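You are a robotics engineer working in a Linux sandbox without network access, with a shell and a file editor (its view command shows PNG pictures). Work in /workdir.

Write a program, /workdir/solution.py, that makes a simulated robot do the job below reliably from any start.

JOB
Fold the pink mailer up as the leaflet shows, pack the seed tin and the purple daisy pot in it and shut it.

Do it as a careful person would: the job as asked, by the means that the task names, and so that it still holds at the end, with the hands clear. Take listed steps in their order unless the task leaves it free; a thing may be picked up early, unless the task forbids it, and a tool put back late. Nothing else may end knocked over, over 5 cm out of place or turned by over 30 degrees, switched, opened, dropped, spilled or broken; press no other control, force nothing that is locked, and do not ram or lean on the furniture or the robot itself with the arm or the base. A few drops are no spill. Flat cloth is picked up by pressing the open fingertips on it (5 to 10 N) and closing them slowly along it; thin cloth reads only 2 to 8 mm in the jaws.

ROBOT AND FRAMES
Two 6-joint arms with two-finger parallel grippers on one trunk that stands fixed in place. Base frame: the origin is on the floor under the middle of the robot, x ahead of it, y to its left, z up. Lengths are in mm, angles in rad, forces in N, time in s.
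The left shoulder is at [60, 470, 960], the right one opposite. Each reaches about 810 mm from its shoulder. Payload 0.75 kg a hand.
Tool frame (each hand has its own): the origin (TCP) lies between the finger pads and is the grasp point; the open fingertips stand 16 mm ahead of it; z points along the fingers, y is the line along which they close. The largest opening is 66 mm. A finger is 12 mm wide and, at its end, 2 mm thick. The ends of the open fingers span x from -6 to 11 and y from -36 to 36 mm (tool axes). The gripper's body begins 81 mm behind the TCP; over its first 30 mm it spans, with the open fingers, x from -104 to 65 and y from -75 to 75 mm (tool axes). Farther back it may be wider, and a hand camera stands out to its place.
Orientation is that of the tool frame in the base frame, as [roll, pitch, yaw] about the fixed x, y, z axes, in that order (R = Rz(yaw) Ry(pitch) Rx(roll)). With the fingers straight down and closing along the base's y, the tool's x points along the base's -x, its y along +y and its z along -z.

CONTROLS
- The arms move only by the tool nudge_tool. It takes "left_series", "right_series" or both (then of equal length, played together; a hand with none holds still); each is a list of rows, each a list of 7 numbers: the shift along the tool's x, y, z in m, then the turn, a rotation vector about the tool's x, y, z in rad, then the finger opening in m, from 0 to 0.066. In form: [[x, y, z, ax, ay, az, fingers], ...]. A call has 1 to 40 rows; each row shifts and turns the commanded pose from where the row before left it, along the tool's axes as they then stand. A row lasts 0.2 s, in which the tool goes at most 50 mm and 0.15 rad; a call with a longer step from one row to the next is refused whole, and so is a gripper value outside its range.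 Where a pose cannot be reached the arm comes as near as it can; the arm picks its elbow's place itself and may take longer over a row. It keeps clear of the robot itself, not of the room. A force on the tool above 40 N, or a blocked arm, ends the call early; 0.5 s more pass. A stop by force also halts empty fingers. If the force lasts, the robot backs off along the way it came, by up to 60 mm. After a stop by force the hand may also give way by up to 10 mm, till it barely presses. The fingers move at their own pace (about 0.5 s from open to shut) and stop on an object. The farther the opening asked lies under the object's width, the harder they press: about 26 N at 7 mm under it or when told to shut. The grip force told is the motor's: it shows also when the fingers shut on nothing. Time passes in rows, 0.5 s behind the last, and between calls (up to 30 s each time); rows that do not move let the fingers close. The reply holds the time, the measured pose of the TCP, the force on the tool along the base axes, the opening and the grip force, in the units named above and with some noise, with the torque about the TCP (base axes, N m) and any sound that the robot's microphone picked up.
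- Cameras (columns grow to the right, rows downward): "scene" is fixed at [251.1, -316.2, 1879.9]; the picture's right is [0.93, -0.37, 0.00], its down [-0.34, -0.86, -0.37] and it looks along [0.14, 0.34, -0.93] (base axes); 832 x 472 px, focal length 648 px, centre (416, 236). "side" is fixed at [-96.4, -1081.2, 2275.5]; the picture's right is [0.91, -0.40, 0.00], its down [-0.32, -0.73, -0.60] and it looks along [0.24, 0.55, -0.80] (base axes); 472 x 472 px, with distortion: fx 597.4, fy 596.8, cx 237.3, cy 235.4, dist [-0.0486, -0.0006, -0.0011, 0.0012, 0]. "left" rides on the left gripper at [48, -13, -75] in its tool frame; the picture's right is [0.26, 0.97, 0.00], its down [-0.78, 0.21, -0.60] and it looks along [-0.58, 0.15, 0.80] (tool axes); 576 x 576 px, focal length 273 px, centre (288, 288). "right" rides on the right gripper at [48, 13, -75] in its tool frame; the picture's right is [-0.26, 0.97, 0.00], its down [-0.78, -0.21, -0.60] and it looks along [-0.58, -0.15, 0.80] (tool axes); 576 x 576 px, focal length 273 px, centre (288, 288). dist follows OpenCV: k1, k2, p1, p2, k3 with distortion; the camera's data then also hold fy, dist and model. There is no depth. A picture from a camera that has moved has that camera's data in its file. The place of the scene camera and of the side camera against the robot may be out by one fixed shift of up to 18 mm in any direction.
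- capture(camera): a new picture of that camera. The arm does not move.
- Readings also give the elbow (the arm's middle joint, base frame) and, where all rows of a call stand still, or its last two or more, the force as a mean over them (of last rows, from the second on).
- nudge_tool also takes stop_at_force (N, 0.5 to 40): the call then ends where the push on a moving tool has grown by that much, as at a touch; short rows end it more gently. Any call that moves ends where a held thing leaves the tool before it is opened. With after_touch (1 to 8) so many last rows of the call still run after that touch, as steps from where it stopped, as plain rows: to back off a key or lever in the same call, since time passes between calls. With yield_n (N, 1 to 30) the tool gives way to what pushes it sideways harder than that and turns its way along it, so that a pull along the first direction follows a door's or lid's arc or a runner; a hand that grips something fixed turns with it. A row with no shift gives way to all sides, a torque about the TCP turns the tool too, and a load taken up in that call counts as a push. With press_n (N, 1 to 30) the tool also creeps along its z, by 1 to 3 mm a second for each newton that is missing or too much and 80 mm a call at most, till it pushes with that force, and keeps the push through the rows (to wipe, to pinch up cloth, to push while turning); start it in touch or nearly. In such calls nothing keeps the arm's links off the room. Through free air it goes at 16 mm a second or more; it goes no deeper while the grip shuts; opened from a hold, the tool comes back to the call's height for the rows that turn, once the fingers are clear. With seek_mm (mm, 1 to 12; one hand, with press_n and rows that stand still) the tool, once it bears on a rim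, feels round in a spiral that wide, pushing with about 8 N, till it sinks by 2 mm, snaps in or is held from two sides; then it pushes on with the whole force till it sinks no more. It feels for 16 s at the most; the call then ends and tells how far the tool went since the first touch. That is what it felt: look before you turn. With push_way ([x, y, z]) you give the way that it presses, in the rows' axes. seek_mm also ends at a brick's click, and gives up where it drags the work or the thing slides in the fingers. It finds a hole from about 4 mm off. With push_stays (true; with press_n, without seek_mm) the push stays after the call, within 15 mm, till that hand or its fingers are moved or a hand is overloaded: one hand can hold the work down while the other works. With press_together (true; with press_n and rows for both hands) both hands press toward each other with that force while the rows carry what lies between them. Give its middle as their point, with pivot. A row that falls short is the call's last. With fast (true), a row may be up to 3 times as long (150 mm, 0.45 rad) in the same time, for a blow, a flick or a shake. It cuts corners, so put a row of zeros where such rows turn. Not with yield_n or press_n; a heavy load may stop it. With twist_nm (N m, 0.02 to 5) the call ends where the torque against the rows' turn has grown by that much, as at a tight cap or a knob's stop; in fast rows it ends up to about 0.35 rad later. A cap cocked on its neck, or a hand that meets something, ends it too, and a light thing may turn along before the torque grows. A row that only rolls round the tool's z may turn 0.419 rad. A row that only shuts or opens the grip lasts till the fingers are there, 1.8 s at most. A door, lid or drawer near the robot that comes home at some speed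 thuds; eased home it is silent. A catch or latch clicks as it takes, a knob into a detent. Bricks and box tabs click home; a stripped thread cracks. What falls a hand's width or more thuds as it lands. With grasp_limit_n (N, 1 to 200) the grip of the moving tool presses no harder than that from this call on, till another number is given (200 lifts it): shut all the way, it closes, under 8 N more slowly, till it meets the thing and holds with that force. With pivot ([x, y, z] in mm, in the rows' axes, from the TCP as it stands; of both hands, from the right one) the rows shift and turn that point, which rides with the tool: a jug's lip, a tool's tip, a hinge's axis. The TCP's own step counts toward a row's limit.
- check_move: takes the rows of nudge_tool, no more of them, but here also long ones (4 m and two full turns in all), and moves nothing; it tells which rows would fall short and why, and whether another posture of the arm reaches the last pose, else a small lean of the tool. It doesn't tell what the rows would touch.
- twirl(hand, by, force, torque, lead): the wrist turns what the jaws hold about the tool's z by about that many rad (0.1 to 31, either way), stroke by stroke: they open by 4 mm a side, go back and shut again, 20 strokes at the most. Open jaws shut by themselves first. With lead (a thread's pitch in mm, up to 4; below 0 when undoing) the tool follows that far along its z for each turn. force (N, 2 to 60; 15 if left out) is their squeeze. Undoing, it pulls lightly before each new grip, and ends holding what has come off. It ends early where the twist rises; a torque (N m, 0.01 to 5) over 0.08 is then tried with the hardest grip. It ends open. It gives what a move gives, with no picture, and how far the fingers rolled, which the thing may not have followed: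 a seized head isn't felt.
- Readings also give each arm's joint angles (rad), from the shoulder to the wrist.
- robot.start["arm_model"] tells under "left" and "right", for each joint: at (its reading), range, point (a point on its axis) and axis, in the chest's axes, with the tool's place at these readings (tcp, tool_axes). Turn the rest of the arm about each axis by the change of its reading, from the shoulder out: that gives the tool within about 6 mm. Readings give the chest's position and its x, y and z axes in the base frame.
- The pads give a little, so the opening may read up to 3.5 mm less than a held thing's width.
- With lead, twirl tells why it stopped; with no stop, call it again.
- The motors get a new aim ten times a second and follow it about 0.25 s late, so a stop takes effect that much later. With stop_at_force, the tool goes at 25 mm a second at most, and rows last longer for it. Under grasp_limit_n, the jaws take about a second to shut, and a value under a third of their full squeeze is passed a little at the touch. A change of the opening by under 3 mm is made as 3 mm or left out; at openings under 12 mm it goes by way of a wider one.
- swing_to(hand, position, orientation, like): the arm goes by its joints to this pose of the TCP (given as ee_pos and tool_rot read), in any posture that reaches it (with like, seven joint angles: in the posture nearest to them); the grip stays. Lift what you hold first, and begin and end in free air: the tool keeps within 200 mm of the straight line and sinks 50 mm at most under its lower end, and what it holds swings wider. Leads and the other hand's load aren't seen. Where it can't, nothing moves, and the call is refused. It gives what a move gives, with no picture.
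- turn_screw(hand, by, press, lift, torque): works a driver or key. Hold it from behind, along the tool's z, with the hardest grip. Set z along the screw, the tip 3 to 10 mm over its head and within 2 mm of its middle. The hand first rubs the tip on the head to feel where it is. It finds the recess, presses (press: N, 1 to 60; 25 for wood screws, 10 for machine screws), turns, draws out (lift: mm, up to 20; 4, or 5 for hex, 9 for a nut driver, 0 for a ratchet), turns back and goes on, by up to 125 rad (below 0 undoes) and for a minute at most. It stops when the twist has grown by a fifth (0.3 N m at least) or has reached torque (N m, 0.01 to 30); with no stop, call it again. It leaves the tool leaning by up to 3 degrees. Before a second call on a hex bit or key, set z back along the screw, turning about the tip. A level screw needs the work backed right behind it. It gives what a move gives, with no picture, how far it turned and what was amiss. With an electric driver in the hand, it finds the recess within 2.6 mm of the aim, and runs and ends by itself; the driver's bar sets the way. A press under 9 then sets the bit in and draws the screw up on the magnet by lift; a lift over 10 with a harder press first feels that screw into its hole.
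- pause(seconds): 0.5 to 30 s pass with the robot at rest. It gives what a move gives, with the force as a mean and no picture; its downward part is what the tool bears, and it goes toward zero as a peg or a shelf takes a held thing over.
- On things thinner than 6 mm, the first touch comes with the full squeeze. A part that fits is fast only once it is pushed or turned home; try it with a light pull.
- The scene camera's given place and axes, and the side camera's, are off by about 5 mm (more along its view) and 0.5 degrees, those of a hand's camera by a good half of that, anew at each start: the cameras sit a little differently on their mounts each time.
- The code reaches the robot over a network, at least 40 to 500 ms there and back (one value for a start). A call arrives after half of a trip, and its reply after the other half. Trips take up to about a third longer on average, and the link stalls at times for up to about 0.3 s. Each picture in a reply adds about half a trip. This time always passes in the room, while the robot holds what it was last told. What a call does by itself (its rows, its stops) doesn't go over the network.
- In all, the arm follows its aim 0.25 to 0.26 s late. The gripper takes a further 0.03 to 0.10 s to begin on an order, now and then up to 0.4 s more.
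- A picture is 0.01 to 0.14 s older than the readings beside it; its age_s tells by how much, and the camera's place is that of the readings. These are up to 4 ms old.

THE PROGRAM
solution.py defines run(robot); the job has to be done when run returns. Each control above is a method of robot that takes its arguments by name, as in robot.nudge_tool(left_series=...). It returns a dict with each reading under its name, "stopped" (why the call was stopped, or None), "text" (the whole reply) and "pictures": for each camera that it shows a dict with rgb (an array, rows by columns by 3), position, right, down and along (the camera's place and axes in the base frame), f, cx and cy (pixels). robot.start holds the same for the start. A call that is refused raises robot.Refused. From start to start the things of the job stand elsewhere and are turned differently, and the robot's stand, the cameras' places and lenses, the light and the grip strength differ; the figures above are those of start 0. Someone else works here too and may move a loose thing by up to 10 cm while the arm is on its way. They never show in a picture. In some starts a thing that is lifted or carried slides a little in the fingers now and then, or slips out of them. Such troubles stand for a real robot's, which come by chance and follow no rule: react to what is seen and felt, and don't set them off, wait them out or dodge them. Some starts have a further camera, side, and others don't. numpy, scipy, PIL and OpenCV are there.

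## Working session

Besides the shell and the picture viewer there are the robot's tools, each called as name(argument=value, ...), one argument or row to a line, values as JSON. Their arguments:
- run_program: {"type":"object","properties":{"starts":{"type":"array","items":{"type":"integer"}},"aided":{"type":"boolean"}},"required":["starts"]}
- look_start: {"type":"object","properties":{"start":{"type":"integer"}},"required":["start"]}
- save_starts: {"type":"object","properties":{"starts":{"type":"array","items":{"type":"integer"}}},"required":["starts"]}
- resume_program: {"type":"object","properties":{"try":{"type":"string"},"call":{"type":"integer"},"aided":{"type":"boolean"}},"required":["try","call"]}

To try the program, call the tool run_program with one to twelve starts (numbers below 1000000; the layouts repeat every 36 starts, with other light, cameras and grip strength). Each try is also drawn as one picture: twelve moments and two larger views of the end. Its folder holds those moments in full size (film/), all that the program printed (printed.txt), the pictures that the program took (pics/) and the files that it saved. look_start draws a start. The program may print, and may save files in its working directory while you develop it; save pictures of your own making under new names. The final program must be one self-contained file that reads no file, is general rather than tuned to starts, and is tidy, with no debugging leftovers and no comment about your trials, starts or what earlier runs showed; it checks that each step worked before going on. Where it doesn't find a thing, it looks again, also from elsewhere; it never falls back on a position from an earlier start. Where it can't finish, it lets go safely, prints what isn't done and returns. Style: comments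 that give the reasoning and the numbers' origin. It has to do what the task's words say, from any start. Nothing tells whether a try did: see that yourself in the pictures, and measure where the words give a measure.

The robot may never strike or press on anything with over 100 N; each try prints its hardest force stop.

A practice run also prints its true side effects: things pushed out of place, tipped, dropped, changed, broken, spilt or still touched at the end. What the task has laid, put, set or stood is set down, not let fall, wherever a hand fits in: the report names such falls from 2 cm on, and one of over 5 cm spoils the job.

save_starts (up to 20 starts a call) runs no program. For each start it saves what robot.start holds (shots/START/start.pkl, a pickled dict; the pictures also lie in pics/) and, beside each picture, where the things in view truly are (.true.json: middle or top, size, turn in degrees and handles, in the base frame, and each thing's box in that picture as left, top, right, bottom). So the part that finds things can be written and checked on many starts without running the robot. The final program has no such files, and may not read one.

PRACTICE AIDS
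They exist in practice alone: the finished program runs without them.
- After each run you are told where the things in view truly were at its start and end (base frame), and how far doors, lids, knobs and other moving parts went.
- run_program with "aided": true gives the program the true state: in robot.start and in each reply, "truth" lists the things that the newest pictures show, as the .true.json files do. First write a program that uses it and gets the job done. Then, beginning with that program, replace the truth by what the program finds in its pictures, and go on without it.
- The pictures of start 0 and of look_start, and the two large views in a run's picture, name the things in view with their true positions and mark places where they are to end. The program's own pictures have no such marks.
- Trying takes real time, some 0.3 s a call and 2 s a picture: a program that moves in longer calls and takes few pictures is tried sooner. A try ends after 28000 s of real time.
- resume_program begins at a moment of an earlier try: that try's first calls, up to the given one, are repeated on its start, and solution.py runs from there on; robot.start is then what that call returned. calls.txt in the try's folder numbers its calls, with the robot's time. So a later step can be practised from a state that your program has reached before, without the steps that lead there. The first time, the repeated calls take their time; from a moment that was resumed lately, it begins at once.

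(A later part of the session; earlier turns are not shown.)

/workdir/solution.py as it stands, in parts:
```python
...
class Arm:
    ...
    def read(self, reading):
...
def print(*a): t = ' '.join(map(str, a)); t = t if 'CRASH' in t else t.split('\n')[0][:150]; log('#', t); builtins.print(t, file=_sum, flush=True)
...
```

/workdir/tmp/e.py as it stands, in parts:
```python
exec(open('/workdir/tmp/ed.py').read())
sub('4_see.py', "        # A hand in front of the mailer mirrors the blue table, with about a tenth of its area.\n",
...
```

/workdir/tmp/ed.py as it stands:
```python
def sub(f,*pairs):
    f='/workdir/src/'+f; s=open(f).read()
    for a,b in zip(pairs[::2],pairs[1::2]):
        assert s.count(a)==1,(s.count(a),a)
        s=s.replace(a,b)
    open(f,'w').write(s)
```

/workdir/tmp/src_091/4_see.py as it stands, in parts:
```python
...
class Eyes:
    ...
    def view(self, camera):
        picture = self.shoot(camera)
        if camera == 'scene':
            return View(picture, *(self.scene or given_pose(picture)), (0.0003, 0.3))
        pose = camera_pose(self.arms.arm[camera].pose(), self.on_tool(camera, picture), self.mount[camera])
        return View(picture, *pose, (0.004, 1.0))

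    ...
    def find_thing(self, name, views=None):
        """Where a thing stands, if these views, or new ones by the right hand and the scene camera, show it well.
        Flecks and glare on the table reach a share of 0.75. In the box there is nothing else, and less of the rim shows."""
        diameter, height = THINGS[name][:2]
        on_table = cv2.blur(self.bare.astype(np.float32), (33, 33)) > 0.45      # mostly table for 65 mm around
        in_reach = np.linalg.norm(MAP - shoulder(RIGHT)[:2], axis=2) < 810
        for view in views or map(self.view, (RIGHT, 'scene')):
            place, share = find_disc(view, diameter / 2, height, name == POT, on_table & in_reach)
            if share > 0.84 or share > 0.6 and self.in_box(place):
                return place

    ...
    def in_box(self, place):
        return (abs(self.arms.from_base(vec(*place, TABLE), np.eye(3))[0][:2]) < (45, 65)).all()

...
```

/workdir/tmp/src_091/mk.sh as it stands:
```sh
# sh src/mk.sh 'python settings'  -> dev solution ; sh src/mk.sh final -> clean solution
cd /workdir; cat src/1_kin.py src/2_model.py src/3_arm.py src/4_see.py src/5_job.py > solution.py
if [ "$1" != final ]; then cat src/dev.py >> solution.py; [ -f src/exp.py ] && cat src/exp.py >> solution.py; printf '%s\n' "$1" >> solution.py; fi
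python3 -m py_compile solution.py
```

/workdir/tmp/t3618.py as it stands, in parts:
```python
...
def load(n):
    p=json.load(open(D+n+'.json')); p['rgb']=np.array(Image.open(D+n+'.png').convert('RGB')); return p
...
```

View /workdir/tmp/a1.png

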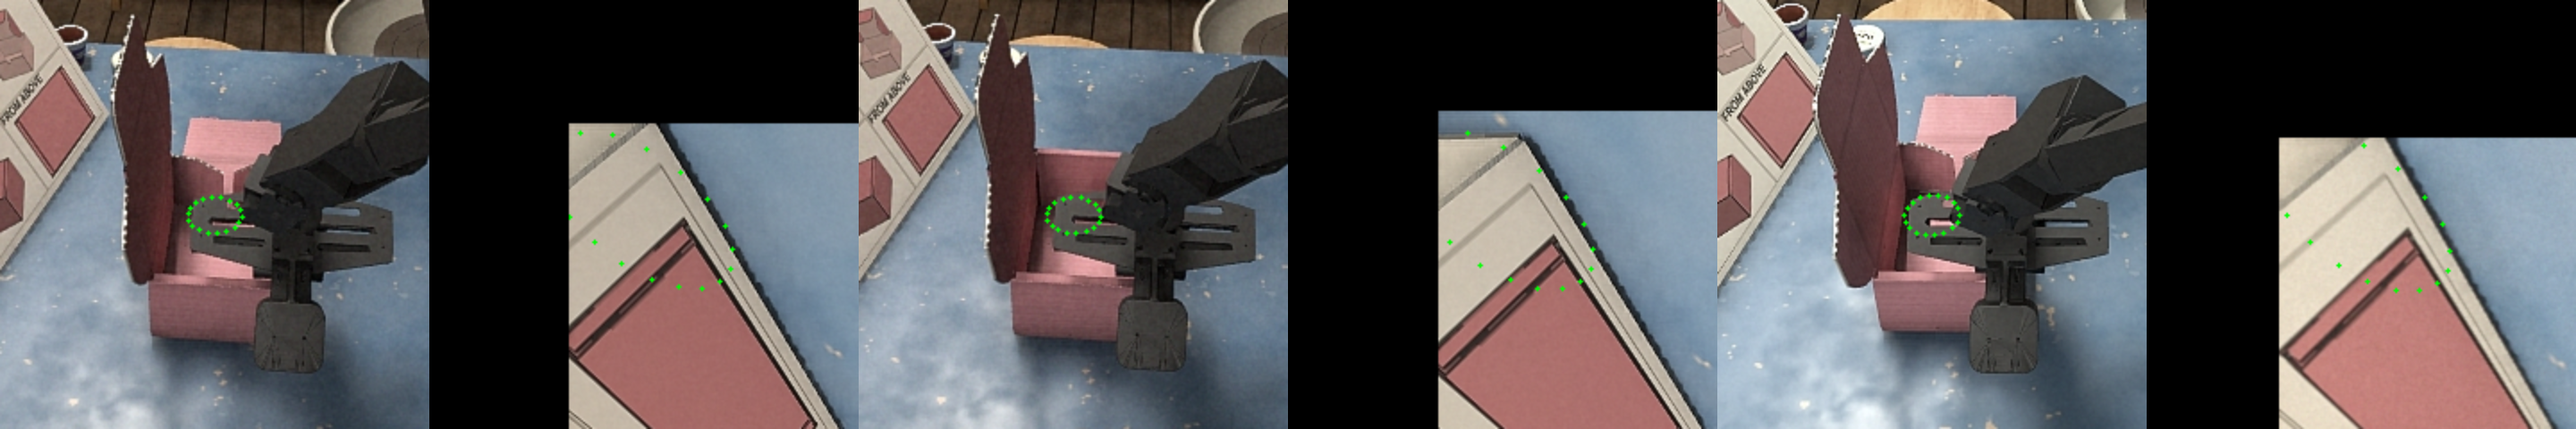

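```bash
cd /workdir; python3 - <<'EOF'
import pickle,glob,numpy as np
d=[np.linalg.norm(np.array(pickle.load(open(f'/workdir/shots/{n}/start.pkl','rb'))['pictures']['scene']['position'])-(391,20,740)) for n in range(36)]
print(np.round(sorted(d))[:8])
EOF
cat > tmp/e1.py <<'EOF'
exec(open('/workdir/tmp/ed.py').read())
sub('4_see.py', '''            if share > 0.84 or share > 0.6 and self.in_box(place):
''', '''            close_by = np.linalg.norm(view.place - self.arms.origin) < 450      # from afar, a hand over the box looks alike
            if share > 0.84 or share > 0.6 and close_by and self.in_box(place):
''')
EOF
python3 tmp/e1.py; awk 'length>128' src/[1-5]*.py; sh src/mk.sh 'X=0'; for n in 18 0 7; do python3 src/fake.py $n | cut -c1-120; done; sh src/mk.sh final; cp solution.py tmp/final_e.py; rm -rf tmp/src_092; cp -r src tmp/src_092; wc -l solution.py; python3 -m pyflakes solution.py 2>&1 | head; grep -n 'open(\|pickle\|import ' solution.py; cat tmp/chk.py; ls runs | sed 's/.*_start//' | sort -n | uniq | awk '$1>3000' | tr '\n' ' '
```

```text
[869. 937. 954. 970. 974. 982. 984. 989.]
18 410 ['JUMP left 0 [ 1.   0.9  0.3 -0.   2.   1. ] [1.  0.7 0.6 0.  1.9 0.9]', 'ALL DONE [319] MB'] [ 528. -292.] [ 62
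0 412 ['ALL DONE [319] MB'] [ 560. -152.] [ 636. -152.] 76 S 12 LEAF 72 l raise the back wall grip [315.  30.   0.]
7 402 ['ALL DONE [319] MB'] [ 556. -252.] [ 637. -179.] 109 S 12 LEAF 46 l raise the back wall grip [315.  30.   0.]
2169 solution.py
python3.13: No module named pyflakes
10:import re
11:from contextlib import suppress
12:from itertools import product
14:import cv2
15:import numpy as np
16:from scipy.optimize import least_squares
17:from scipy.spatial.distance import cdist
18:from scipy.spatial.transform import Rotation
import sys,glob
for d in sorted(glob.glob(f'/workdir/runs/{sys.argv[1]}_start*')):
    L=open(d+'/printed.txt').read().strip().split('\n'); print(d.split('/')[-1], ' | '.join(l[:130] for l in L))
3603 3606 3609 3612 3615 3618 3621 3624 3627 3632 
```

run_program(
  starts=[3637,3640,3644,3650,3652,3654,3659,3662,3666,3670],
  aided=false,
)

```text
start 3637: the program ran to its end; ended at 1132 s after 647 calls; force stops 0; side effects: none; picture: runs/092_start3637/film.png
truly, at the start (base frame, mm): pink mailer middle [346.0, 153.0, 741.0], turned -101.0 degrees; seed tin middle [591.0, -151.0, 749.0], turned 140.0 degrees; pink mailer inside top [350.0, 153.0, 743.0], turned -101.0 degrees; purple daisy pot middle [440.0, -94.0, 758.0], turned -90.0 degrees; pink mailer back wall middle [431.0, 137.0, 741.0], turned to -0.0 degrees (shut 90.0, open 0.0); pink mailer left outer wall middle [368.0, 267.0, 741.0], turned to -0.0 degrees (shut 90.0, open 0.0); pink mailer left back ear middle [449.0, 239.0, 741.0], turned to 0.0 degrees (shut 90.0, open 0.0); pink mailer front wall middle [261.0, 170.0, 741.0], turned to 0.0 degrees (shut 90.0, open 0.0); pink mailer left wall top middle [375.0, 303.0, 741.0], turned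 to 0.0 degrees (shut 90.0, open 0.0); pink mailer left front ear middle [282.0, 271.0, 741.0], turned to -0.0 degrees (shut 90.0, open 0.0); pink mailer right inner wall middle [311.0, -30.0, 741.0], turned to 0.0 degrees (shut 90.0, open 0.0); pink mailer right back ear middle [410.0, 35.0, 741.0], turned to 0.0 degrees (shut 90.0, open 0.0); pink mailer right outer wall middle [324.0, 39.0, 741.0], turned to -0.0 degrees (shut 90.0, open 0.0); pink mailer lid middle [514.0, 121.0, 741.0], turned to -0.0 degrees (shut 90.0, open 0.0); pink mailer right wall top middle [317.0, 4.0, 741.0], turned to 0.0 degrees (shut 90.0, open 0.0); pink mailer left lid wing middle [532.0, 215.0, 741.0], turned to 0.0 degrees (shut 90.0, open 0.0)
truly, at the end (base frame, mm): pink mailer middle [382.0, 20.0, 741.0], turned -91.0 degrees; seed tin middle [377.0, 1.0, 752.0], turned 128.0 degrees; pink mailer inside top [386.0, 20.0, 743.0], turned -91.0 degrees; purple daisy pot middle [402.0, 46.0, 761.0], turned -84.0 degrees; pink mailer right wall top middle [380.0, -60.0, 806.0], turned to 92.6 degrees (shut 90.0, open 0.0); pink mailer left wall top middle [384.0, 100.0, 806.0], turned to 92.9 degrees (shut 90.0, open 0.0); pink mailer right outer wall middle [380.0, -63.0, 774.0], turned to 89.6 degrees (shut 90.0, open 0.0); pink mailer left outer wall middle [384.0, 104.0, 774.0], turned to 89.6 degrees (shut 90.0, open 0.0); pink mailer right back ear middle [409.0, -60.0, 772.0], turned to 89.6 degrees (shut 90.0, open 0.0); pink mailer right lid wing middle [381.0, -50.0, 780.0], turned to 93.6 degrees (shut 90.0, open 0.0); pink mailer right inner wall middle [380.0, -56.0, 774.0], turned to 86.8 degrees (shut 90.0, open 0.0); pink mailer left lid wing middle [385.0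, 91.0, 780.0], turned to 91.9 degrees (shut 90.0, open 0.0); pink mailer left inner wall middle [384.0, 97.0, 774.0], turned to 86.5 degrees (shut 90.0, open 0.0); pink mailer left back ear middle [413.0, 99.0, 772.0], turned to 90.0 degrees (shut 90.0, open 0.0); pink mailer right front ear middle [349.0, -59.0, 773.0], turned to 89.5 degrees (shut 90.0, open 0.0); pink mailer left front ear middle [353.0, 101.0, 773.0], turned to 89.9 degrees (shut 90.0, open 0.0)
truly, parts that move: pink mailer back wall turns from 90 (shut) to 0 (open) degrees: -0 at the start, -0 to 149.7 on the way, 91.2 at the end; pink mailer left outer wall turns from 90 (shut) to 0 (open) degrees: -0 at the start, -0.6 to 90.8 on the way, 89.6 at the end; pink mailer left back ear turns from 90 (shut) to 0 (open) degrees: 0 at the start, -16.8 to 172 on the way, 90 at the end; pink mailer front wall turns from 90 (shut) to 0 (open) degrees: 0 at the start, 0 to 143 on the way, 89.2 at the end; pink mailer left wall top turns from 90 (shut) to 0 (open) degrees: 0 at the start, 0 to 94.1 on the way, 92.9 at the end; pink mailer left front ear turns from 90 (shut) to 0 (open) degrees: -0 at the start, -10.5 to 172 on the way, 89.9 at the end; pink mailer right inner wall turns from 90 (shut) to 0 (open) degrees: 0 at the start, 0 to 110 on the way, 86.8 at the end; pink mailer right back ear turns from 90 (shut) to 0 (open) degrees: 0 at the start, -29.3 to 172 on the way, 89.6 at the end
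The mailer is folded, packed and shut.

start 3640: the program ran to its end; ended at 1362 s after 710 calls; force stops 0; side effects: none; picture: runs/092_start3640/film.png
truly, at the start (base frame, mm): pink mailer middle [324.0, 155.0, 741.0], turned -97.0 degrees; seed tin middle [366.0, -114.0, 749.0], turned -155.0 degrees; pink mailer inside top [328.0, 155.0, 743.0], turned -97.0 degrees; purple daisy pot middle [537.0, -58.0, 758.0], turned -86.0 degrees; pink mailer back wall middle [410.0, 145.0, 741.0], turned to 0.0 degrees (shut 90.0, open 0.0); pink mailer left back ear middle [421.0, 248.0, 741.0], turned to 0.0 degrees (shut 90.0, open 0.0); pink mailer left outer wall middle [338.0, 270.0, 741.0], turned to -0.0 degrees (shut 90.0, open 0.0); pink mailer left wall top middle [343.0, 306.0, 741.0], turned to -0.0 degrees (shut 90.0, open 0.0); pink mailer front wall middle [238.0, 166.0, 741.0], turned to 0.0 degrees (shut 90.0, open 0.0); pink mailer lid middle [494.0, 134.0, 742.0], turned to 0.0 degrees (shut 90.0, open 0.0); pink mailer left front ear middle [252.0, 269.0, 742.0], turned to 0.0 degrees (shut 90.0, open 0.0); pink mailer left lid wing middle [506.0, 229.0, 742.0], turned to 0.0 degrees (shut 90.0, open 0.0); pink mailer left inner wall middle [347.0, 341.0, 741.0], turned to -0.0 degrees (shut 90.0, open 0.0); pink mailer right back ear middle [396.0, 42.0, 742.0], turned to 0.0 degrees (shut 90.0, open 0.0); pink mailer right outer wall middle [310.0, 40.0, 742.0], turned to -0.0 degrees (shut 90.0, open 0.0); pink mailer right lid wing middle [482.0, 39.0, 742.0], turned to 0.0 degrees (shut 90.0, open 0.0)
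truly, at the end (base frame, mm): pink mailer middle [393.0, 38.0, 741.0], turned -90.0 degrees; seed tin middle [388.0, 21.0, 752.0], turned 170.0 degrees; pink mailer inside top [397.0, 38.0, 743.0], turned -90.0 degrees; purple daisy pot middle [413.0, 69.0, 761.0], turned -81.0 degrees; pink mailer right wall top middle [393.0, -43.0, 806.0], turned to 92.9 degrees (shut 90.0, open 0.0); pink mailer left wall top middle [393.0, 118.0, 806.0], turned to 92.9 degrees (shut 90.0, open 0.0); pink mailer right outer wall middle [393.0, -46.0, 774.0], turned to 89.6 degrees (shut 90.0, open 0.0); pink mailer left outer wall middle [393.0, 121.0, 774.0], turned to 89.6 degrees (shut 90.0, open 0.0); pink mailer right lid wing middle [395.0, -33.0, 780.0], turned to 93.8 degrees (shut 90.0, open 0.0); pink mailer right back ear middle [423.0, -42.0, 772.0], turned to 90.0 degrees (shut 90.0, open 0.0); pink mailer right inner wall middle [393.0, -39.0, 774.0], turned to 86.5 degrees (shut 90.0, open 0.0); pink mailer left lid wing middle [394.0, 109.0, 780.0], turned to 92.1 degrees (shut 90.0, open 0.0); pink mailer left back ear middle [423.0, 118.0, 772.0], turned to 90.0 degrees (shut 90.0, open 0.0); pink mailer left inner wall middle [393.0, 114.0, 774.0], turned to 86.4 degrees (shut 90.0, open 0.0); pink mailer right front ear middle [363.0, -42.0, 773.0], turned to 89.9 degrees (shut 90.0, open 0.0); pink mailer left front ear middle [363.0, 118.0, 773.0], turned to 89.7 degrees (shut 90.0, open 0.0)
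truly, parts that move: pink mailer back wall turns from 90 (shut) to 0 (open) degrees: 0 at the start, 0 to 149.3 on the way, 91.2 at the end; pink mailer left back ear turns from 90 (shut) to 0 (open) degrees: 0 at the start, -17.5 to 172 on the way, 90 at the end; pink mailer left outer wall turns from 90 (shut) to 0 (open) degrees: -0 at the start, -0 to 90.5 on the way, 89.6 at the end; pink mailer left wall top turns from 90 (shut) to 0 (open) degrees: -0 at the start, -0 to 95.4 on the way, 92.9 at the end; pink mailer front wall turns from 90 (shut) to 0 (open) degrees: 0 at the start, 0 to 144.2 on the way, 89.2 at the end; pink mailer lid turns from 90 (shut) to 0 (open) degrees: 0 at the start, -10.4 to 91.4 on the way, 91.3 at the end; pink mailer left front ear turns from 90 (shut) to 0 (open) degrees: 0 at the start, -13.4 to 172 on the way, 89.7 at the end; pink mailer left lid wing turns from 90 (shut) to 0 (open) degrees: 0 at the start, -3.1 to 172 on the way, 92.1 at the end
The mailer is folded, packed and shut.

start 3644: the program ran to its end; ended at 1221 s after 650 calls; force stops 0; side effects: none; picture: runs/092_start3644/film.png
truly, at the start (base frame, mm): pink mailer middle [358.0, 133.0, 741.0], turned -90.0 degrees; seed tin middle [311.0, -159.0, 749.0], turned 14.0 degrees; pink mailer inside top [362.0, 133.0, 743.0], turned -90.0 degrees; purple daisy pot middle [557.0, -55.0, 758.0], turned -71.0 degrees; pink mailer right inner wall middle [357.0, -54.0, 741.0], turned to 0.0 degrees (shut 90.0, open 0.0); pink mailer right wall top middle [357.0, -19.0, 741.0], turned to 0.0 degrees (shut 90.0, open 0.0); pink mailer right outer wall middle [357.0, 17.0, 741.0], turned to -0.0 degrees (shut 90.0, open 0.0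); pink mailer right front ear middle [272.0, 29.0, 741.0], turned to -0.0 degrees (shut 90.0, open 0.0); pink mailer right back ear middle [442.0, 29.0, 741.0], turned to 0.0 degrees (shut 90.0, open 0.0); pink mailer front wall middle [272.0, 133.0, 741.0], turned to -0.0 degrees (shut 90.0, open 0.0); pink mailer right lid wing middle [529.0, 36.0, 741.0], turned to 0.0 degrees (shut 90.0, open 0.0); pink mailer left front ear middle [273.0, 237.0, 741.0], turned to -0.0 degrees (shut 90.0, open 0.0); pink mailer left outer wall middle [358.0, 249.0, 741.0], turned to -0.0 degrees (shut 90.0, open 0.0); pink mailer back wall middle [444.0, 132.0, 741.0], turned to -0.0 degrees (shut 90.0, open 0.0); pink mailer left wall top middle [358.0, 285.0, 741.0], turned to 0.0 degrees (shut 90.0, open 0.0); pink mailer left back ear middle [443.0, 236.0, 741.0], turned to 0.0 degrees (shut 90.0, open 0.0)
truly, at the end (base frame, mm): pink mailer middle [393.0, 11.0, 741.0], turned -93.0 degrees; seed tin middle [390.0, -9.0, 752.0], turned 2.0 degrees; pink mailer inside top [397.0, 11.0, 743.0], turned -93.0 degrees; purple daisy pot middle [414.0, 39.0, 761.0], turned -64.0 degrees; pink mailer right wall top middle [389.0, -69.0, 806.0], turned to 93.1 degrees (shut 90.0, open 0.0); pink mailer left wall top middle [396.0, 91.0, 806.0], turned to 93.0 degrees (shut 90.0, open 0.0); pink mailer right outer wall middle [389.0, -72.0, 774.0], turned to 89.6 degrees (shut 90.0, open 0.0); pink mailer right back ear middle [419.0, -70.0, 772.0], turned to 90.0 degrees (shut 90.0, open 0.0); pink mailer right lid wing middle [391.0, -60.0, 780.0], turned to 92.7 degrees (shut 90.0, open 0.0); pink mailer left outer wall middle [396.0, 94.0, 774.0], turned to 89.6 degrees (shut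 90.0, open 0.0); pink mailer right inner wall middle [389.0, -65.0, 774.0], turned to 86.3 degrees (shut 90.0, open 0.0); pink mailer left lid wing middle [397.0, 82.0, 780.0], turned to 92.2 degrees (shut 90.0, open 0.0); pink mailer left inner wall middle [396.0, 87.0, 774.0], turned to 86.4 degrees (shut 90.0, open 0.0); pink mailer left back ear middle [426.0, 90.0, 772.0], turned to 90.0 degrees (shut 90.0, open 0.0); pink mailer right front ear middle [359.0, -68.0, 773.0], turned to 89.9 degrees (shut 90.0, open 0.0); pink mailer left front ear middle [366.0, 92.0, 773.0], turned to 89.7 degrees (shut 90.0, open 0.0)
truly, parts that move: pink mailer right inner wall turns from 90 (shut) to 0 (open) degrees: 0 at the start, 0 to 110.3 on the way, 86.3 at the end; pink mailer right wall top turns from 90 (shut) to 0 (open) degrees: 0 at the start, 0 to 99 on the way, 93.1 at the end; pink mailer right outer wall turns from 90 (shut) to 0 (open) degrees: -0 at the start, -0.1 to 90.6 on the way, 89.6 at the end; pink mailer right front ear turns from 90 (shut) to 0 (open) degrees: -0 at the start, -13.6 to 172 on the way, 89.9 at the end; pink mailer right back ear turns from 90 (shut) to 0 (open) degrees: 0 at the start, -26.7 to 172 on the way, 90 at the end; pink mailer front wall turns from 90 (shut) to 0 (open) degrees: -0 at the start, -0 to 144.3 on the way, 89.2 at the end; pink mailer right lid wing turns from 90 (shut) to 0 (open) degrees: 0 at the start, 0 to 172 on the way, 92.7 at the end; pink mailer left front ear turns from 90 (shut) to 0 (open) degrees: -0 at the start, -13.3 to 172 on the way, 89.7 at the end
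The mailer is folded, packed and shut.

start 3650: the program ran to its end; ended at 1402 s after 690 calls; force stops 0; side effects: none; picture: runs/092_start3650/film.png
truly, at the start (base frame, mm): pink mailer middle [328.0, 94.0, 741.0], turned -126.0 degrees; seed tin middle [320.0, -174.0, 749.0], turned 6.0 degrees; pink mailer inside top [331.0, 91.0, 743.0], turned -126.0 degrees; purple daisy pot middle [490.0, -187.0, 758.0], turned 74.0 degrees; pink mailer front wall middle [258.0, 144.0, 741.0], turned to 0.0 degrees (shut 90.0, open 0.0); pink mailer left outer wall middle [396.0, 188.0, 741.0], turned to -0.0 degrees (shut 90.0, open 0.0); pink mailer left front ear middle [320.0, 228.0, 741.0], turned to -0.0 degrees (shut 90.0, open 0.0); pink mailer back wall middle [398.0, 43.0, 741.0], turned to -0.0 degrees (shut 90.0, open 0.0); pink mailer left wall top middle [417.0, 217.0, 741.0], turned to 0.0 degrees (shut 90.0, open 0.0); pink mailer left back ear middle [458.0, 128.0, 741.0], turned to 0.0 degrees (shut 90.0, open 0.0); pink mailer right outer wall middle [260.0, 0.0, 741.0], turned to -0.0 degrees (shut 90.0, open 0.0); pink mailer right front ear middle [198.0, 60.0, 741.0], turned to -0.0 degrees (shut 90.0, open 0.0); pink mailer left inner wall middle [437.0, 245.0, 741.0], turned to 0.0 degrees (shut 90.0, open 0.0); pink mailer right back ear middle [336.0, -40.0, 741.0], turned to 0.0 degrees (shut 90.0, open 0.0); pink mailer right wall top middle [239.0, -29.0, 741.0], turned to 0.0 degrees (shut 90.0, open 0.0); pink mailer right lid wing middle [410.0, -85.0, 741.0], turned to 0.0 degrees (shut 90.0, open 0.0)
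truly, at the end (base frame, mm): pink mailer middle [396.0, 8.0, 741.0], turned -91.0 degrees; seed tin middle [393.0, -10.0, 752.0], turned -5.0 degrees; pink mailer inside top [400.0, 8.0, 743.0], turned -91.0 degrees; purple daisy pot middle [418.0, 36.0, 761.0], turned 84.0 degrees; pink mailer right wall top middle [395.0, -73.0, 806.0], turned to 93.3 degrees (shut 90.0, open 0.0); pink mailer left wall top middle [396.0, 88.0, 807.0], turned to 89.9 degrees (shut 90.0, open 0.0); pink mailer right outer wall middle [395.0, -76.0, 774.0], turned to 89.6 degrees (shut 90.0, open 0.0); pink mailer right lid wing middle [396.0, -63.0, 780.0], turned to 93.7 degrees (shut 90.0, open 0.0); pink mailer left outer wall middle [396.0, 91.0, 774.0], turned to 89.6 degrees (shut 90.0, open 0.0); pink mailer right back ear middle [424.0, -73.0, 772.0], turned to 89.5 degrees (shut 90.0, open 0.0); pink mailer right inner wall middle [395.0, -69.0, 774.0], turned to 86.1 degrees (shut 90.0, open 0.0); pink mailer left back ear middle [426.0, 87.0, 772.0], turned to 89.6 degrees (shut 90.0, open 0.0); pink mailer right front ear middle [364.0, -72.0, 773.0], turned to 89.8 degrees (shut 90.0, open 0.0); pink mailer left lid wing middle [398.0, 78.0, 780.0], turned to 94.1 degrees (shut 90.0, open 0.0); pink mailer left inner wall middle [396.0, 84.0, 775.0], turned to 89.5 degrees (shut 90.0, open 0.0); pink mailer left front ear middle [366.0, 88.0, 773.0], turned to 89.6 degrees (shut 90.0, open 0.0)
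truly, parts that move: pink mailer front wall turns from 90 (shut) to 0 (open) degrees: 0 at the start, 0 to 145 on the way, 89.2 at the end; pink mailer left outer wall turns from 90 (shut) to 0 (open) degrees: -0 at the start, -0 to 90.6 on the way, 89.6 at the end; pink mailer left front ear turns from 90 (shut) to 0 (open) degrees: -0 at the start, -14.9 to 172 on the way, 89.6 at the end; pink mailer back wall turns from 90 (shut) to 0 (open) degrees: -0 at the start, -0 to 150.6 on the way, 90.4 at the end; pink mailer left wall top turns from 90 (shut) to 0 (open) degrees: 0 at the start, 0 to 91 on the way, 89.9 at the end; pink mailer left back ear turns from 90 (shut) to 0 (open) degrees: 0 at the start, -19.9 to 172 on the way, 89.6 at the end; pink mailer right outer wall turns from 90 (shut) to 0 (open) degrees: -0 at the start, -0.1 to 90.5 on the way, 89.6 at the end; pink mailer right front ear turns from 90 (shut) to 0 (open) degrees: -0 at the start, -15 to 172 on the way, 89.8 at the end
The mailer is folded, packed and shut.

start 3652: the program ran to its end; ended at 1159 s after 649 calls; force stops 0; side effects: none; picture: runs/092_start3652/film.png
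truly, at the start (base frame, mm): pink mailer middle [243.0, 57.0, 741.0], turned -102.0 degrees; seed tin middle [280.0, -279.0, 749.0], turned 53.0 degrees; pink mailer inside top [247.0, 56.0, 743.0], turned -102.0 degrees; purple daisy pot middle [309.0, -193.0, 758.0], turned 173.0 degrees; pink mailer back wall middle [328.0, 39.0, 741.0], turned to -0.0 degrees (shut 90.0, open 0.0); pink mailer right lid wing middle [392.0, -72.0, 741.0], turned to 0.0 degrees (shut 90.0, open 0.0); pink mailer right back ear middle [305.0, -62.0, 741.0], turned to 0.0 degrees (shut 90.0, open 0.0); pink mailer right outer wall middle [220.0, -57.0, 741.0], turned to -0.0 degrees (shut 90.0, open 0.0); pink mailer lid middle [411.0, 22.0, 741.0], turned to -0.0 degrees (shut 90.0, open 0.0); pink mailer left back ear middle [347.0, 141.0, 741.0], turned to 0.0 degrees (shut 90.0, open 0.0); pink mailer right wall top middle [212.0, -92.0, 741.0], turned to 0.0 degrees (shut 90.0, open 0.0); pink mailer front wall middle [159.0, 74.0, 741.0], turned to 0.0 degrees (shut 90.0, open 0.0); pink mailer left outer wall middle [267.0, 170.0, 741.0], turned to -0.0 degrees (shut 90.0, open 0.0); pink mailer right front ear middle [139.0, -28.0, 741.0], turned to -0.0 degrees (shut 90.0, open 0.0); pink mailer right inner wall middle [205.0, -126.0, 741.0], turned to 0.0 degrees (shut 90.0, open 0.0); pink mailer left lid wing middle [430.0, 116.0, 741.0], turned to 0.0 degrees (shut 90.0, open 0.0)
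truly, at the end (base frame, mm): pink mailer middle [374.0, 21.0, 741.0], turned -91.0 degrees; seed tin middle [373.0, 2.0, 752.0], turned 42.0 degrees; pink mailer inside top [378.0, 21.0, 743.0], turned -91.0 degrees; purple daisy pot middle [395.0, 48.0, 761.0], turned 177.0 degrees; pink mailer right wall top middle [373.0, -59.0, 806.0], turned to 92.5 degrees (shut 90.0, open 0.0); pink mailer left wall top middle [376.0, 101.0, 807.0], turned to 87.0 degrees (shut 90.0, open 0.0); pink mailer right outer wall middle [373.0, -62.0, 774.0], turned to 89.6 degrees (shut 90.0, open 0.0); pink mailer left outer wall middle [376.0, 105.0, 774.0], turned to 89.6 degrees (shut 90.0, open 0.0); pink mailer right lid wing middle [375.0, -50.0, 780.0], turned to 92.5 degrees (shut 90.0, open 0.0); pink mailer right back ear middle [403.0, -59.0, 772.0], turned to 90.0 degrees (shut 90.0, open 0.0); pink mailer right inner wall middle [373.0, -55.0, 774.0], turned to 86.9 degrees (shut 90.0, open 0.0); pink mailer left back ear middle [405.0, 101.0, 772.0], turned to 89.5 degrees (shut 90.0, open 0.0); pink mailer left inner wall middle [376.0, 98.0, 775.0], turned to 92.3 degrees (shut 90.0, open 0.0); pink mailer left lid wing middle [377.0, 91.0, 780.0], turned to 95.5 degrees (shut 90.0, open 0.0); pink mailer right front ear middle [343.0, -58.0, 773.0], turned to 89.6 degrees (shut 90.0, open 0.0); pink mailer left front ear middle [345.0, 102.0, 773.0], turned to 89.5 degrees (shut 90.0, open 0.0)
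truly, parts that move: pink mailer back wall turns from 90 (shut) to 0 (open) degrees: -0 at the start, -0 to 147.7 on the way, 90.6 at the end; pink mailer right lid wing turns from 90 (shut) to 0 (open) degrees: 0 at the start, 0 to 172 on the way, 92.5 at the end; pink mailer right back ear turns from 90 (shut) to 0 (open) degrees: 0 at the start, -24.1 to 172 on the way, 90 at the end; pink mailer right outer wall turns from 90 (shut) to 0 (open) degrees: -0 at the start, -1.5 to 90.5 on the way, 89.6 at the end; pink mailer lid turns from 90 (shut) to 0 (open) degrees: -0 at the start, -8 to 91.4 on the way, 91.4 at the end; pink mailer left back ear turns from 90 (shut) to 0 (open) degrees: 0 at the start, -14.8 to 172 on the way, 89.5 at the end; pink mailer right wall top turns from 90 (shut) to 0 (open) degrees: 0 at the start, 0 to 98.8 on the way, 92.5 at the end; pink mailer front wall turns from 90 (shut) to 0 (open) degrees: 0 at the start, 0 to 142.8 on the way, 89.3 at the end
The mailer is folded, packed and shut.

start 3654: the program ran to its end; ended at 1394 s after 642 calls; force stops 0; side effects: none; picture: runs/092_start3654/film.png
truly, at the start (base frame, mm): pink mailer middle [236.0, 3.0, 741.0], turned -98.0 degrees; seed tin middle [274.0, -280.0, 749.0], turned 0.0 degrees; pink mailer inside top [240.0, 3.0, 743.0], turned -98.0 degrees; purple daisy pot middle [469.0, -247.0, 758.0], turned 94.0 degrees; pink mailer back wall middle [322.0, -9.0, 741.0], turned to -0.0 degrees (shut 90.0, open 0.0); pink mailer left back ear middle [336.0, 94.0, 741.0], turned to 0.0 degrees (shut 90.0, open 0.0); pink mailer left lid wing middle [420.0, 73.0, 741.0], turned to 0.0 degrees (shut 90.0, open 0.0); pink mailer lid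 middle [406.0, -21.0, 741.0], turned to -0.0 degrees (shut 90.0, open 0.0); pink mailer left outer wall middle [253.0, 118.0, 741.0], turned to -0.0 degrees (shut 90.0, open 0.0); pink mailer left wall top middle [258.0, 154.0, 741.0], turned to 0.0 degrees (shut 90.0, open 0.0); pink mailer tuck flap middle [486.0, -33.0, 741.0], turned to -0.0 degrees (shut 90.0, open 0.0); pink mailer right back ear middle [306.0, -112.0, 741.0], turned to 0.0 degrees (shut 90.0, open 0.0); pink mailer right lid wing middle [392.0, -116.0, 741.0], turned to 0.0 degrees (shut 90.0, open 0.0); pink mailer left inner wall middle [263.0, 188.0, 741.0], turned to 0.0 degrees (shut 90.0, open 0.0); pink mailer right outer wall middle [220.0, -111.0, 741.0], turned to -0.0 degrees (shut 90.0, open 0.0); pink mailer front wall middle [151.0, 16.0, 741.0], turned to 0.0 degrees (shut 90.0, open 0.0)
truly, at the end (base frame, mm): pink mailer middle [386.0, 15.0, 741.0], turned -89.0 degrees; seed tin middle [383.0, -3.0, 752.0], turned -15.0 degrees; pink mailer inside top [390.0, 15.0, 743.0], turned -89.0 degrees; purple daisy pot middle [404.0, 46.0, 761.0], turned 103.0 degrees; pink mailer left wall top middle [385.0, 95.0, 806.0], turned to 92.9 degrees (shut 90.0, open 0.0); pink mailer right wall top middle [388.0, -65.0, 806.0], turned to 93.6 degrees (shut 90.0, open 0.0); pink mailer left outer wall middle [385.0, 99.0, 774.0], turned to 89.6 degrees (shut 90.0, open 0.0); pink mailer left lid wing middle [386.0, 86.0, 780.0], turned to 93.1 degrees (shut 90.0, open 0.0); pink mailer left back ear middle [414.0, 96.0, 772.0], turned to 89.5 degrees (shut 90.0, open 0.0); pink mailer left inner wall middle [385.0, 91.0, 774.0], turned to 86.5 degrees (shut 90.0, open 0.0); pink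 mailer right outer wall middle [388.0, -69.0, 774.0], turned to 89.6 degrees (shut 90.0, open 0.0); pink mailer left front ear middle [354.0, 94.0, 773.0], turned to 89.8 degrees (shut 90.0, open 0.0); pink mailer right lid wing middle [389.0, -56.0, 780.0], turned to 93.0 degrees (shut 90.0, open 0.0); pink mailer right back ear middle [417.0, -64.0, 772.0], turned to 90.0 degrees (shut 90.0, open 0.0); pink mailer right inner wall middle [388.0, -61.0, 774.0], turned to 85.7 degrees (shut 90.0, open 0.0); pink mailer right front ear middle [357.0, -65.0, 773.0], turned to 90.0 degrees (shut 90.0, open 0.0)
truly, parts that move: pink mailer back wall turns from 90 (shut) to 0 (open) degrees: -0 at the start, -0 to 149.2 on the way, 90.4 at the end; pink mailer left back ear turns from 90 (shut) to 0 (open) degrees: 0 at the start, -17.3 to 172 on the way, 89.5 at the end; pink mailer left lid wing turns from 90 (shut) to 0 (open) degrees: 0 at the start, -4.2 to 172 on the way, 93.1 at the end; pink mailer lid turns from 90 (shut) to 0 (open) degrees: -0 at the start, -9.4 to 91.5 on the way, 91.5 at the end; pink mailer left outer wall turns from 90 (shut) to 0 (open) degrees: -0 at the start, -0.2 to 90.5 on the way, 89.6 at the end; pink mailer left wall top turns from 90 (shut) to 0 (open) degrees: 0 at the start, 0 to 94.1 on the way, 92.9 at the end; pink mailer tuck flap turns from 90 (shut) to 0 (open) degrees: -0 at the start, -1.1 to 109.7 on the way, 88.1 at the end; pink mailer right back ear turns from 90 (shut) to 0 (open) degrees: 0 at the start, -28.1 to 172 on the way, 90 at the end
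The mailer is folded, packed and shut.

start 3659: the program ran to its end; ended at 1231 s after 641 calls; force stops 0; side effects: none; picture: runs/092_start3659/film.png
truly, at the start (base frame, mm): pink mailer middle [269.0, 154.0, 741.0], turned -112.0 degrees; seed tin middle [335.0, -85.0, 749.0], turned -164.0 degrees; pink mailer inside top [273.0, 152.0, 743.0], turned -112.0 degrees; purple daisy pot middle [467.0, -119.0, 758.0], turned 121.0 degrees; pink mailer left back ear middle [386.0, 219.0, 741.0], turned to 0.0 degrees (shut 90.0, open 0.0); pink mailer left lid wing middle [464.0, 180.0, 741.0], turned to 0.0 degrees (shut 90.0, open 0.0); pink mailer back wall middle [350.0, 122.0, 741.0], turned to -0.0 degrees (shut 90.0, open 0.0); pink mailer left outer wall middle [312.0, 261.0, 741.0], turned to -0.0 degrees (shut 90.0, open 0.0); pink mailer left wall top middle [325.0, 295.0, 741.0], turned to 0.0 degrees (shut 90.0, open 0.0); pink mailer lid middle [429.0, 91.0, 741.0], turned to -0.0 degrees (shut 90.0, open 0.0); pink mailer right lid wing middle [393.0, 1.0, 741.0], turned to 0.0 degrees (shut 90.0, open 0.0); pink mailer left inner wall middle [338.0, 328.0, 741.0], turned to 0.0 degrees (shut 90.0, open 0.0); pink mailer right back ear middle [310.0, 26.0, 741.0], turned to 0.0 degrees (shut 90.0, open 0.0); pink mailer right inner wall middle [200.0, -21.0, 741.0], turned to 0.0 degrees (shut 90.0, open 0.0); pink mailer right wall top middle [213.0, 12.0, 741.0], turned to 0.0 degrees (shut 90.0, open 0.0); pink mailer tuck flap middle [504.0, 61.0, 741.0], turned to -0.0 degrees (shut 90.0, open 0.0)
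truly, at the end (base frame, mm): pink mailer middle [387.0, 18.0, 741.0], turned -91.0 degrees; purple daisy pot middle [411.0, 45.0, 761.0], turned 130.0 degrees; pink mailer right wall top middle [386.0, -63.0, 806.0], turned to 92.9 degrees (shut 90.0, open 0.0); pink mailer left wall top middle [389.0, 98.0, 806.0], turned to 93.0 degrees (shut 90.0, open 0.0); pink mailer right outer wall middle [386.0, -66.0, 774.0], turned to 89.6 degrees (shut 90.0, open 0.0); pink mailer left outer wall middle [389.0, 101.0, 774.0], turned to 89.6 degrees (shut 90.0, open 0.0); pink mailer right lid wing middle [388.0, -53.0, 780.0], turned to 92.6 degrees (shut 90.0, open 0.0); pink mailer right back ear middle [416.0, -63.0, 772.0], turned to 89.5 degrees (shut 90.0, open 0.0); pink mailer left lid wing middle [390.0, 88.0, 780.0], turned to 92.6 degrees (shut 90.0, open 0.0); pink mailer right inner wall middle [386.0, -59.0, 774.0], turned to 86.5 degrees (shut 90.0, open 0.0); pink mailer left inner wall middle [389.0, 94.0, 774.0], turned to 86.4 degrees (shut 90.0, open 0.0); pink mailer left back ear middle [418.0, 97.0, 772.0], turned to 89.8 degrees (shut 90.0, open 0.0); pink mailer left front ear middle [358.0, 98.0, 773.0], turned to 90.0 degrees (shut 90.0, open 0.0); pink mailer lid middle [388.0, 18.0, 804.0], turned to 91.5 degrees (shut 90.0, open 0.0); pink mailer back wall middle [441.0, 17.0, 774.0], turned to 91.1 degrees (shut 90.0, open 0.0); pink mailer tuck flap middle [336.0, 18.0, 773.0], turned to 88.1 degrees (shut 90.0, open 0.0)
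truly, parts that move: pink mailer left back ear turns from 90 (shut) to 0 (open) degrees: 0 at the start, -13.3 to 172 on the way, 89.8 at the end; pink mailer left lid wing turns from 90 (shut) to 0 (open) degrees: 0 at the start, -3.8 to 172 on the way, 92.6 at the end; pink mailer back wall turns from 90 (shut) to 0 (open) degrees: -0 at the start, -0 to 147.4 on the way, 91.1 at the end; pink mailer left outer wall turns from 90 (shut) to 0 (open) degrees: -0 at the start, -0.1 to 90.7 on the way, 89.6 at the end; pink mailer left wall top turns from 90 (shut) to 0 (open) degrees: 0 at the start, 0 to 94.2 on the way, 93 at the end; pink mailer lid turns from 90 (shut) to 0 (open) degrees: -0 at the start, -8.5 to 91.5 on the way, 91.5 at the end; pink mailer right lid wing turns from 90 (shut) to 0 (open) degrees: 0 at the start, -0.1 to 172 on the way, 92.6 at the end; pink mailer left inner wall turns from 90 (shut) to 0 (open) degrees: 0 at the start, 0 to 109.7 on the way, 86.4 at the end
The mailer is folded, packed and shut.

start 3662: the program ran to its end; ended at 1254 s after 631 calls; force stops 0; side effects: none; picture: runs/092_start3662/film.png
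truly, at the start (base frame, mm): pink mailer middle [300.0, 93.0, 741.0], turned -73.0 degrees; seed tin middle [495.0, -41.0, 749.0], turned -87.0 degrees; pink mailer inside top [304.0, 94.0, 743.0], turned -73.0 degrees; purple daisy pot middle [446.0, -139.0, 758.0], turned -116.0 degrees; pink mailer left back ear middle [351.0, 217.0, 741.0], turned to 0.0 degrees (shut 90.0, open 0.0); pink mailer right inner wall middle [355.0, -86.0, 741.0], turned to 0.0 degrees (shut 90.0, open 0.0); pink mailer left lid wing middle [436.0, 235.0, 741.0], turned to 0.0 degrees (shut 90.0, open 0.0); pink mailer left outer wall middle [266.0, 204.0, 741.0], turned to -0.0 degrees (shut 90.0, open 0.0); pink mailer back wall middle [383.0, 118.0, 741.0], turned to -0.0 degrees (shut 90.0, open 0.0); pink mailer right wall top middle [345.0, -52.0, 741.0], turned to 0.0 degrees (shut 90.0, open 0.0); pink mailer left wall top middle [256.0, 238.0, 741.0], turned to 0.0 degrees (shut 90.0, open 0.0); pink mailer lid middle [464.0, 143.0, 741.0], turned to -0.0 degrees (shut 90.0, open 0.0); pink mailer left inner wall middle [246.0, 272.0, 741.0], turned to 0.0 degrees (shut 90.0, open 0.0); pink mailer right outer wall middle [334.0, -18.0, 741.0], turned to -0.0 degrees (shut 90.0, open 0.0); pink mailer right back ear middle [412.0, 19.0, 741.0], turned to 0.0 degrees (shut 90.0, open 0.0); pink mailer right front ear middle [249.0, -31.0, 741.0], turned to -0.0 degrees (shut 90.0, open 0.0)
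truly, at the end (base frame, mm): pink mailer middle [395.0, 15.0, 741.0], turned -91.0 degrees; seed tin middle [390.0, -3.0, 752.0], turned -97.0 degrees; pink mailer inside top [399.0, 15.0, 743.0], turned -91.0 degrees; purple daisy pot middle [416.0, 44.0, 761.0], turned -108.0 degrees; pink mailer right wall top middle [393.0, -65.0, 806.0], turned to 92.9 degrees (shut 90.0, open 0.0); pink mailer left wall top middle [396.0, 95.0, 806.0], turned to 93.0 degrees (shut 90.0, open 0.0); pink mailer right outer wall middle [393.0, -68.0, 774.0], turned to 89.6 degrees (shut 90.0, open 0.0); pink mailer left outer wall middle [396.0, 99.0, 774.0], turned to 89.6 degrees (shut 90.0, open 0.0); pink mailer right lid wing middle [395.0, -56.0, 780.0], turned to 92.6 degrees (shut 90.0, open 0.0); pink mailer right back ear middle [423.0, -65.0, 772.0], turned to 89.5 degrees (shut 90.0, open 0.0); pink mailer right inner wall middle [393.0, -61.0, 774.0], turned to 86.5 degrees (shut 90.0, open 0.0); pink mailer left lid wing middle [397.0, 86.0, 780.0], turned to 93.5 degrees (shut 90.0, open 0.0); pink mailer left back ear middle [425.0, 95.0, 772.0], turned to 90.0 degrees (shut 90.0, open 0.0); pink mailer left inner wall middle [396.0, 92.0, 774.0], turned to 86.4 degrees (shut 90.0, open 0.0); pink mailer right front ear middle [363.0, -64.0, 773.0], turned to 89.5 degrees (shut 90.0, open 0.0); pink mailer left front ear middle [365.0, 96.0, 773.0], turned to 89.7 degrees (shut 90.0, open 0.0)
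truly, parts that move: pink mailer left back ear turns from 90 (shut) to 0 (open) degrees: 0 at the start, -19.6 to 172 on the way, 90 at the end; pink mailer right inner wall turns from 90 (shut) to 0 (open) degrees: 0 at the start, 0 to 109.6 on the way, 86.5 at the end; pink mailer left lid wing turns from 90 (shut) to 0 (open) degrees: 0 at the start, -3.9 to 172 on the way, 93.5 at the end; pink mailer left outer wall turns from 90 (shut) to 0 (open) degrees: -0 at the start, -0 to 90.5 on the way, 89.6 at the end; pink mailer back wall turns from 90 (shut) to 0 (open) degrees: -0 at the start, -0 to 150.4 on the way, 90.5 at the end; pink mailer right wall top turns from 90 (shut) to 0 (open) degrees: 0 at the start, 0 to 99.1 on the way, 92.9 at the end; pink mailer left wall top turns from 90 (shut) to 0 (open) degrees: 0 at the start, 0 to 95.2 on the way, 93 at the end; pink mailer lid turns from 90 (shut) to 0 (open) degrees: -0 at the start, -10.4 to 91.4 on the way, 91.4 at the end
The mailer is folded, packed and shut.

start 3666: the program ran to its end; ended at 1226 s after 649 calls; force stops 0; side effects: none; picture: runs/092_start3666/film.png
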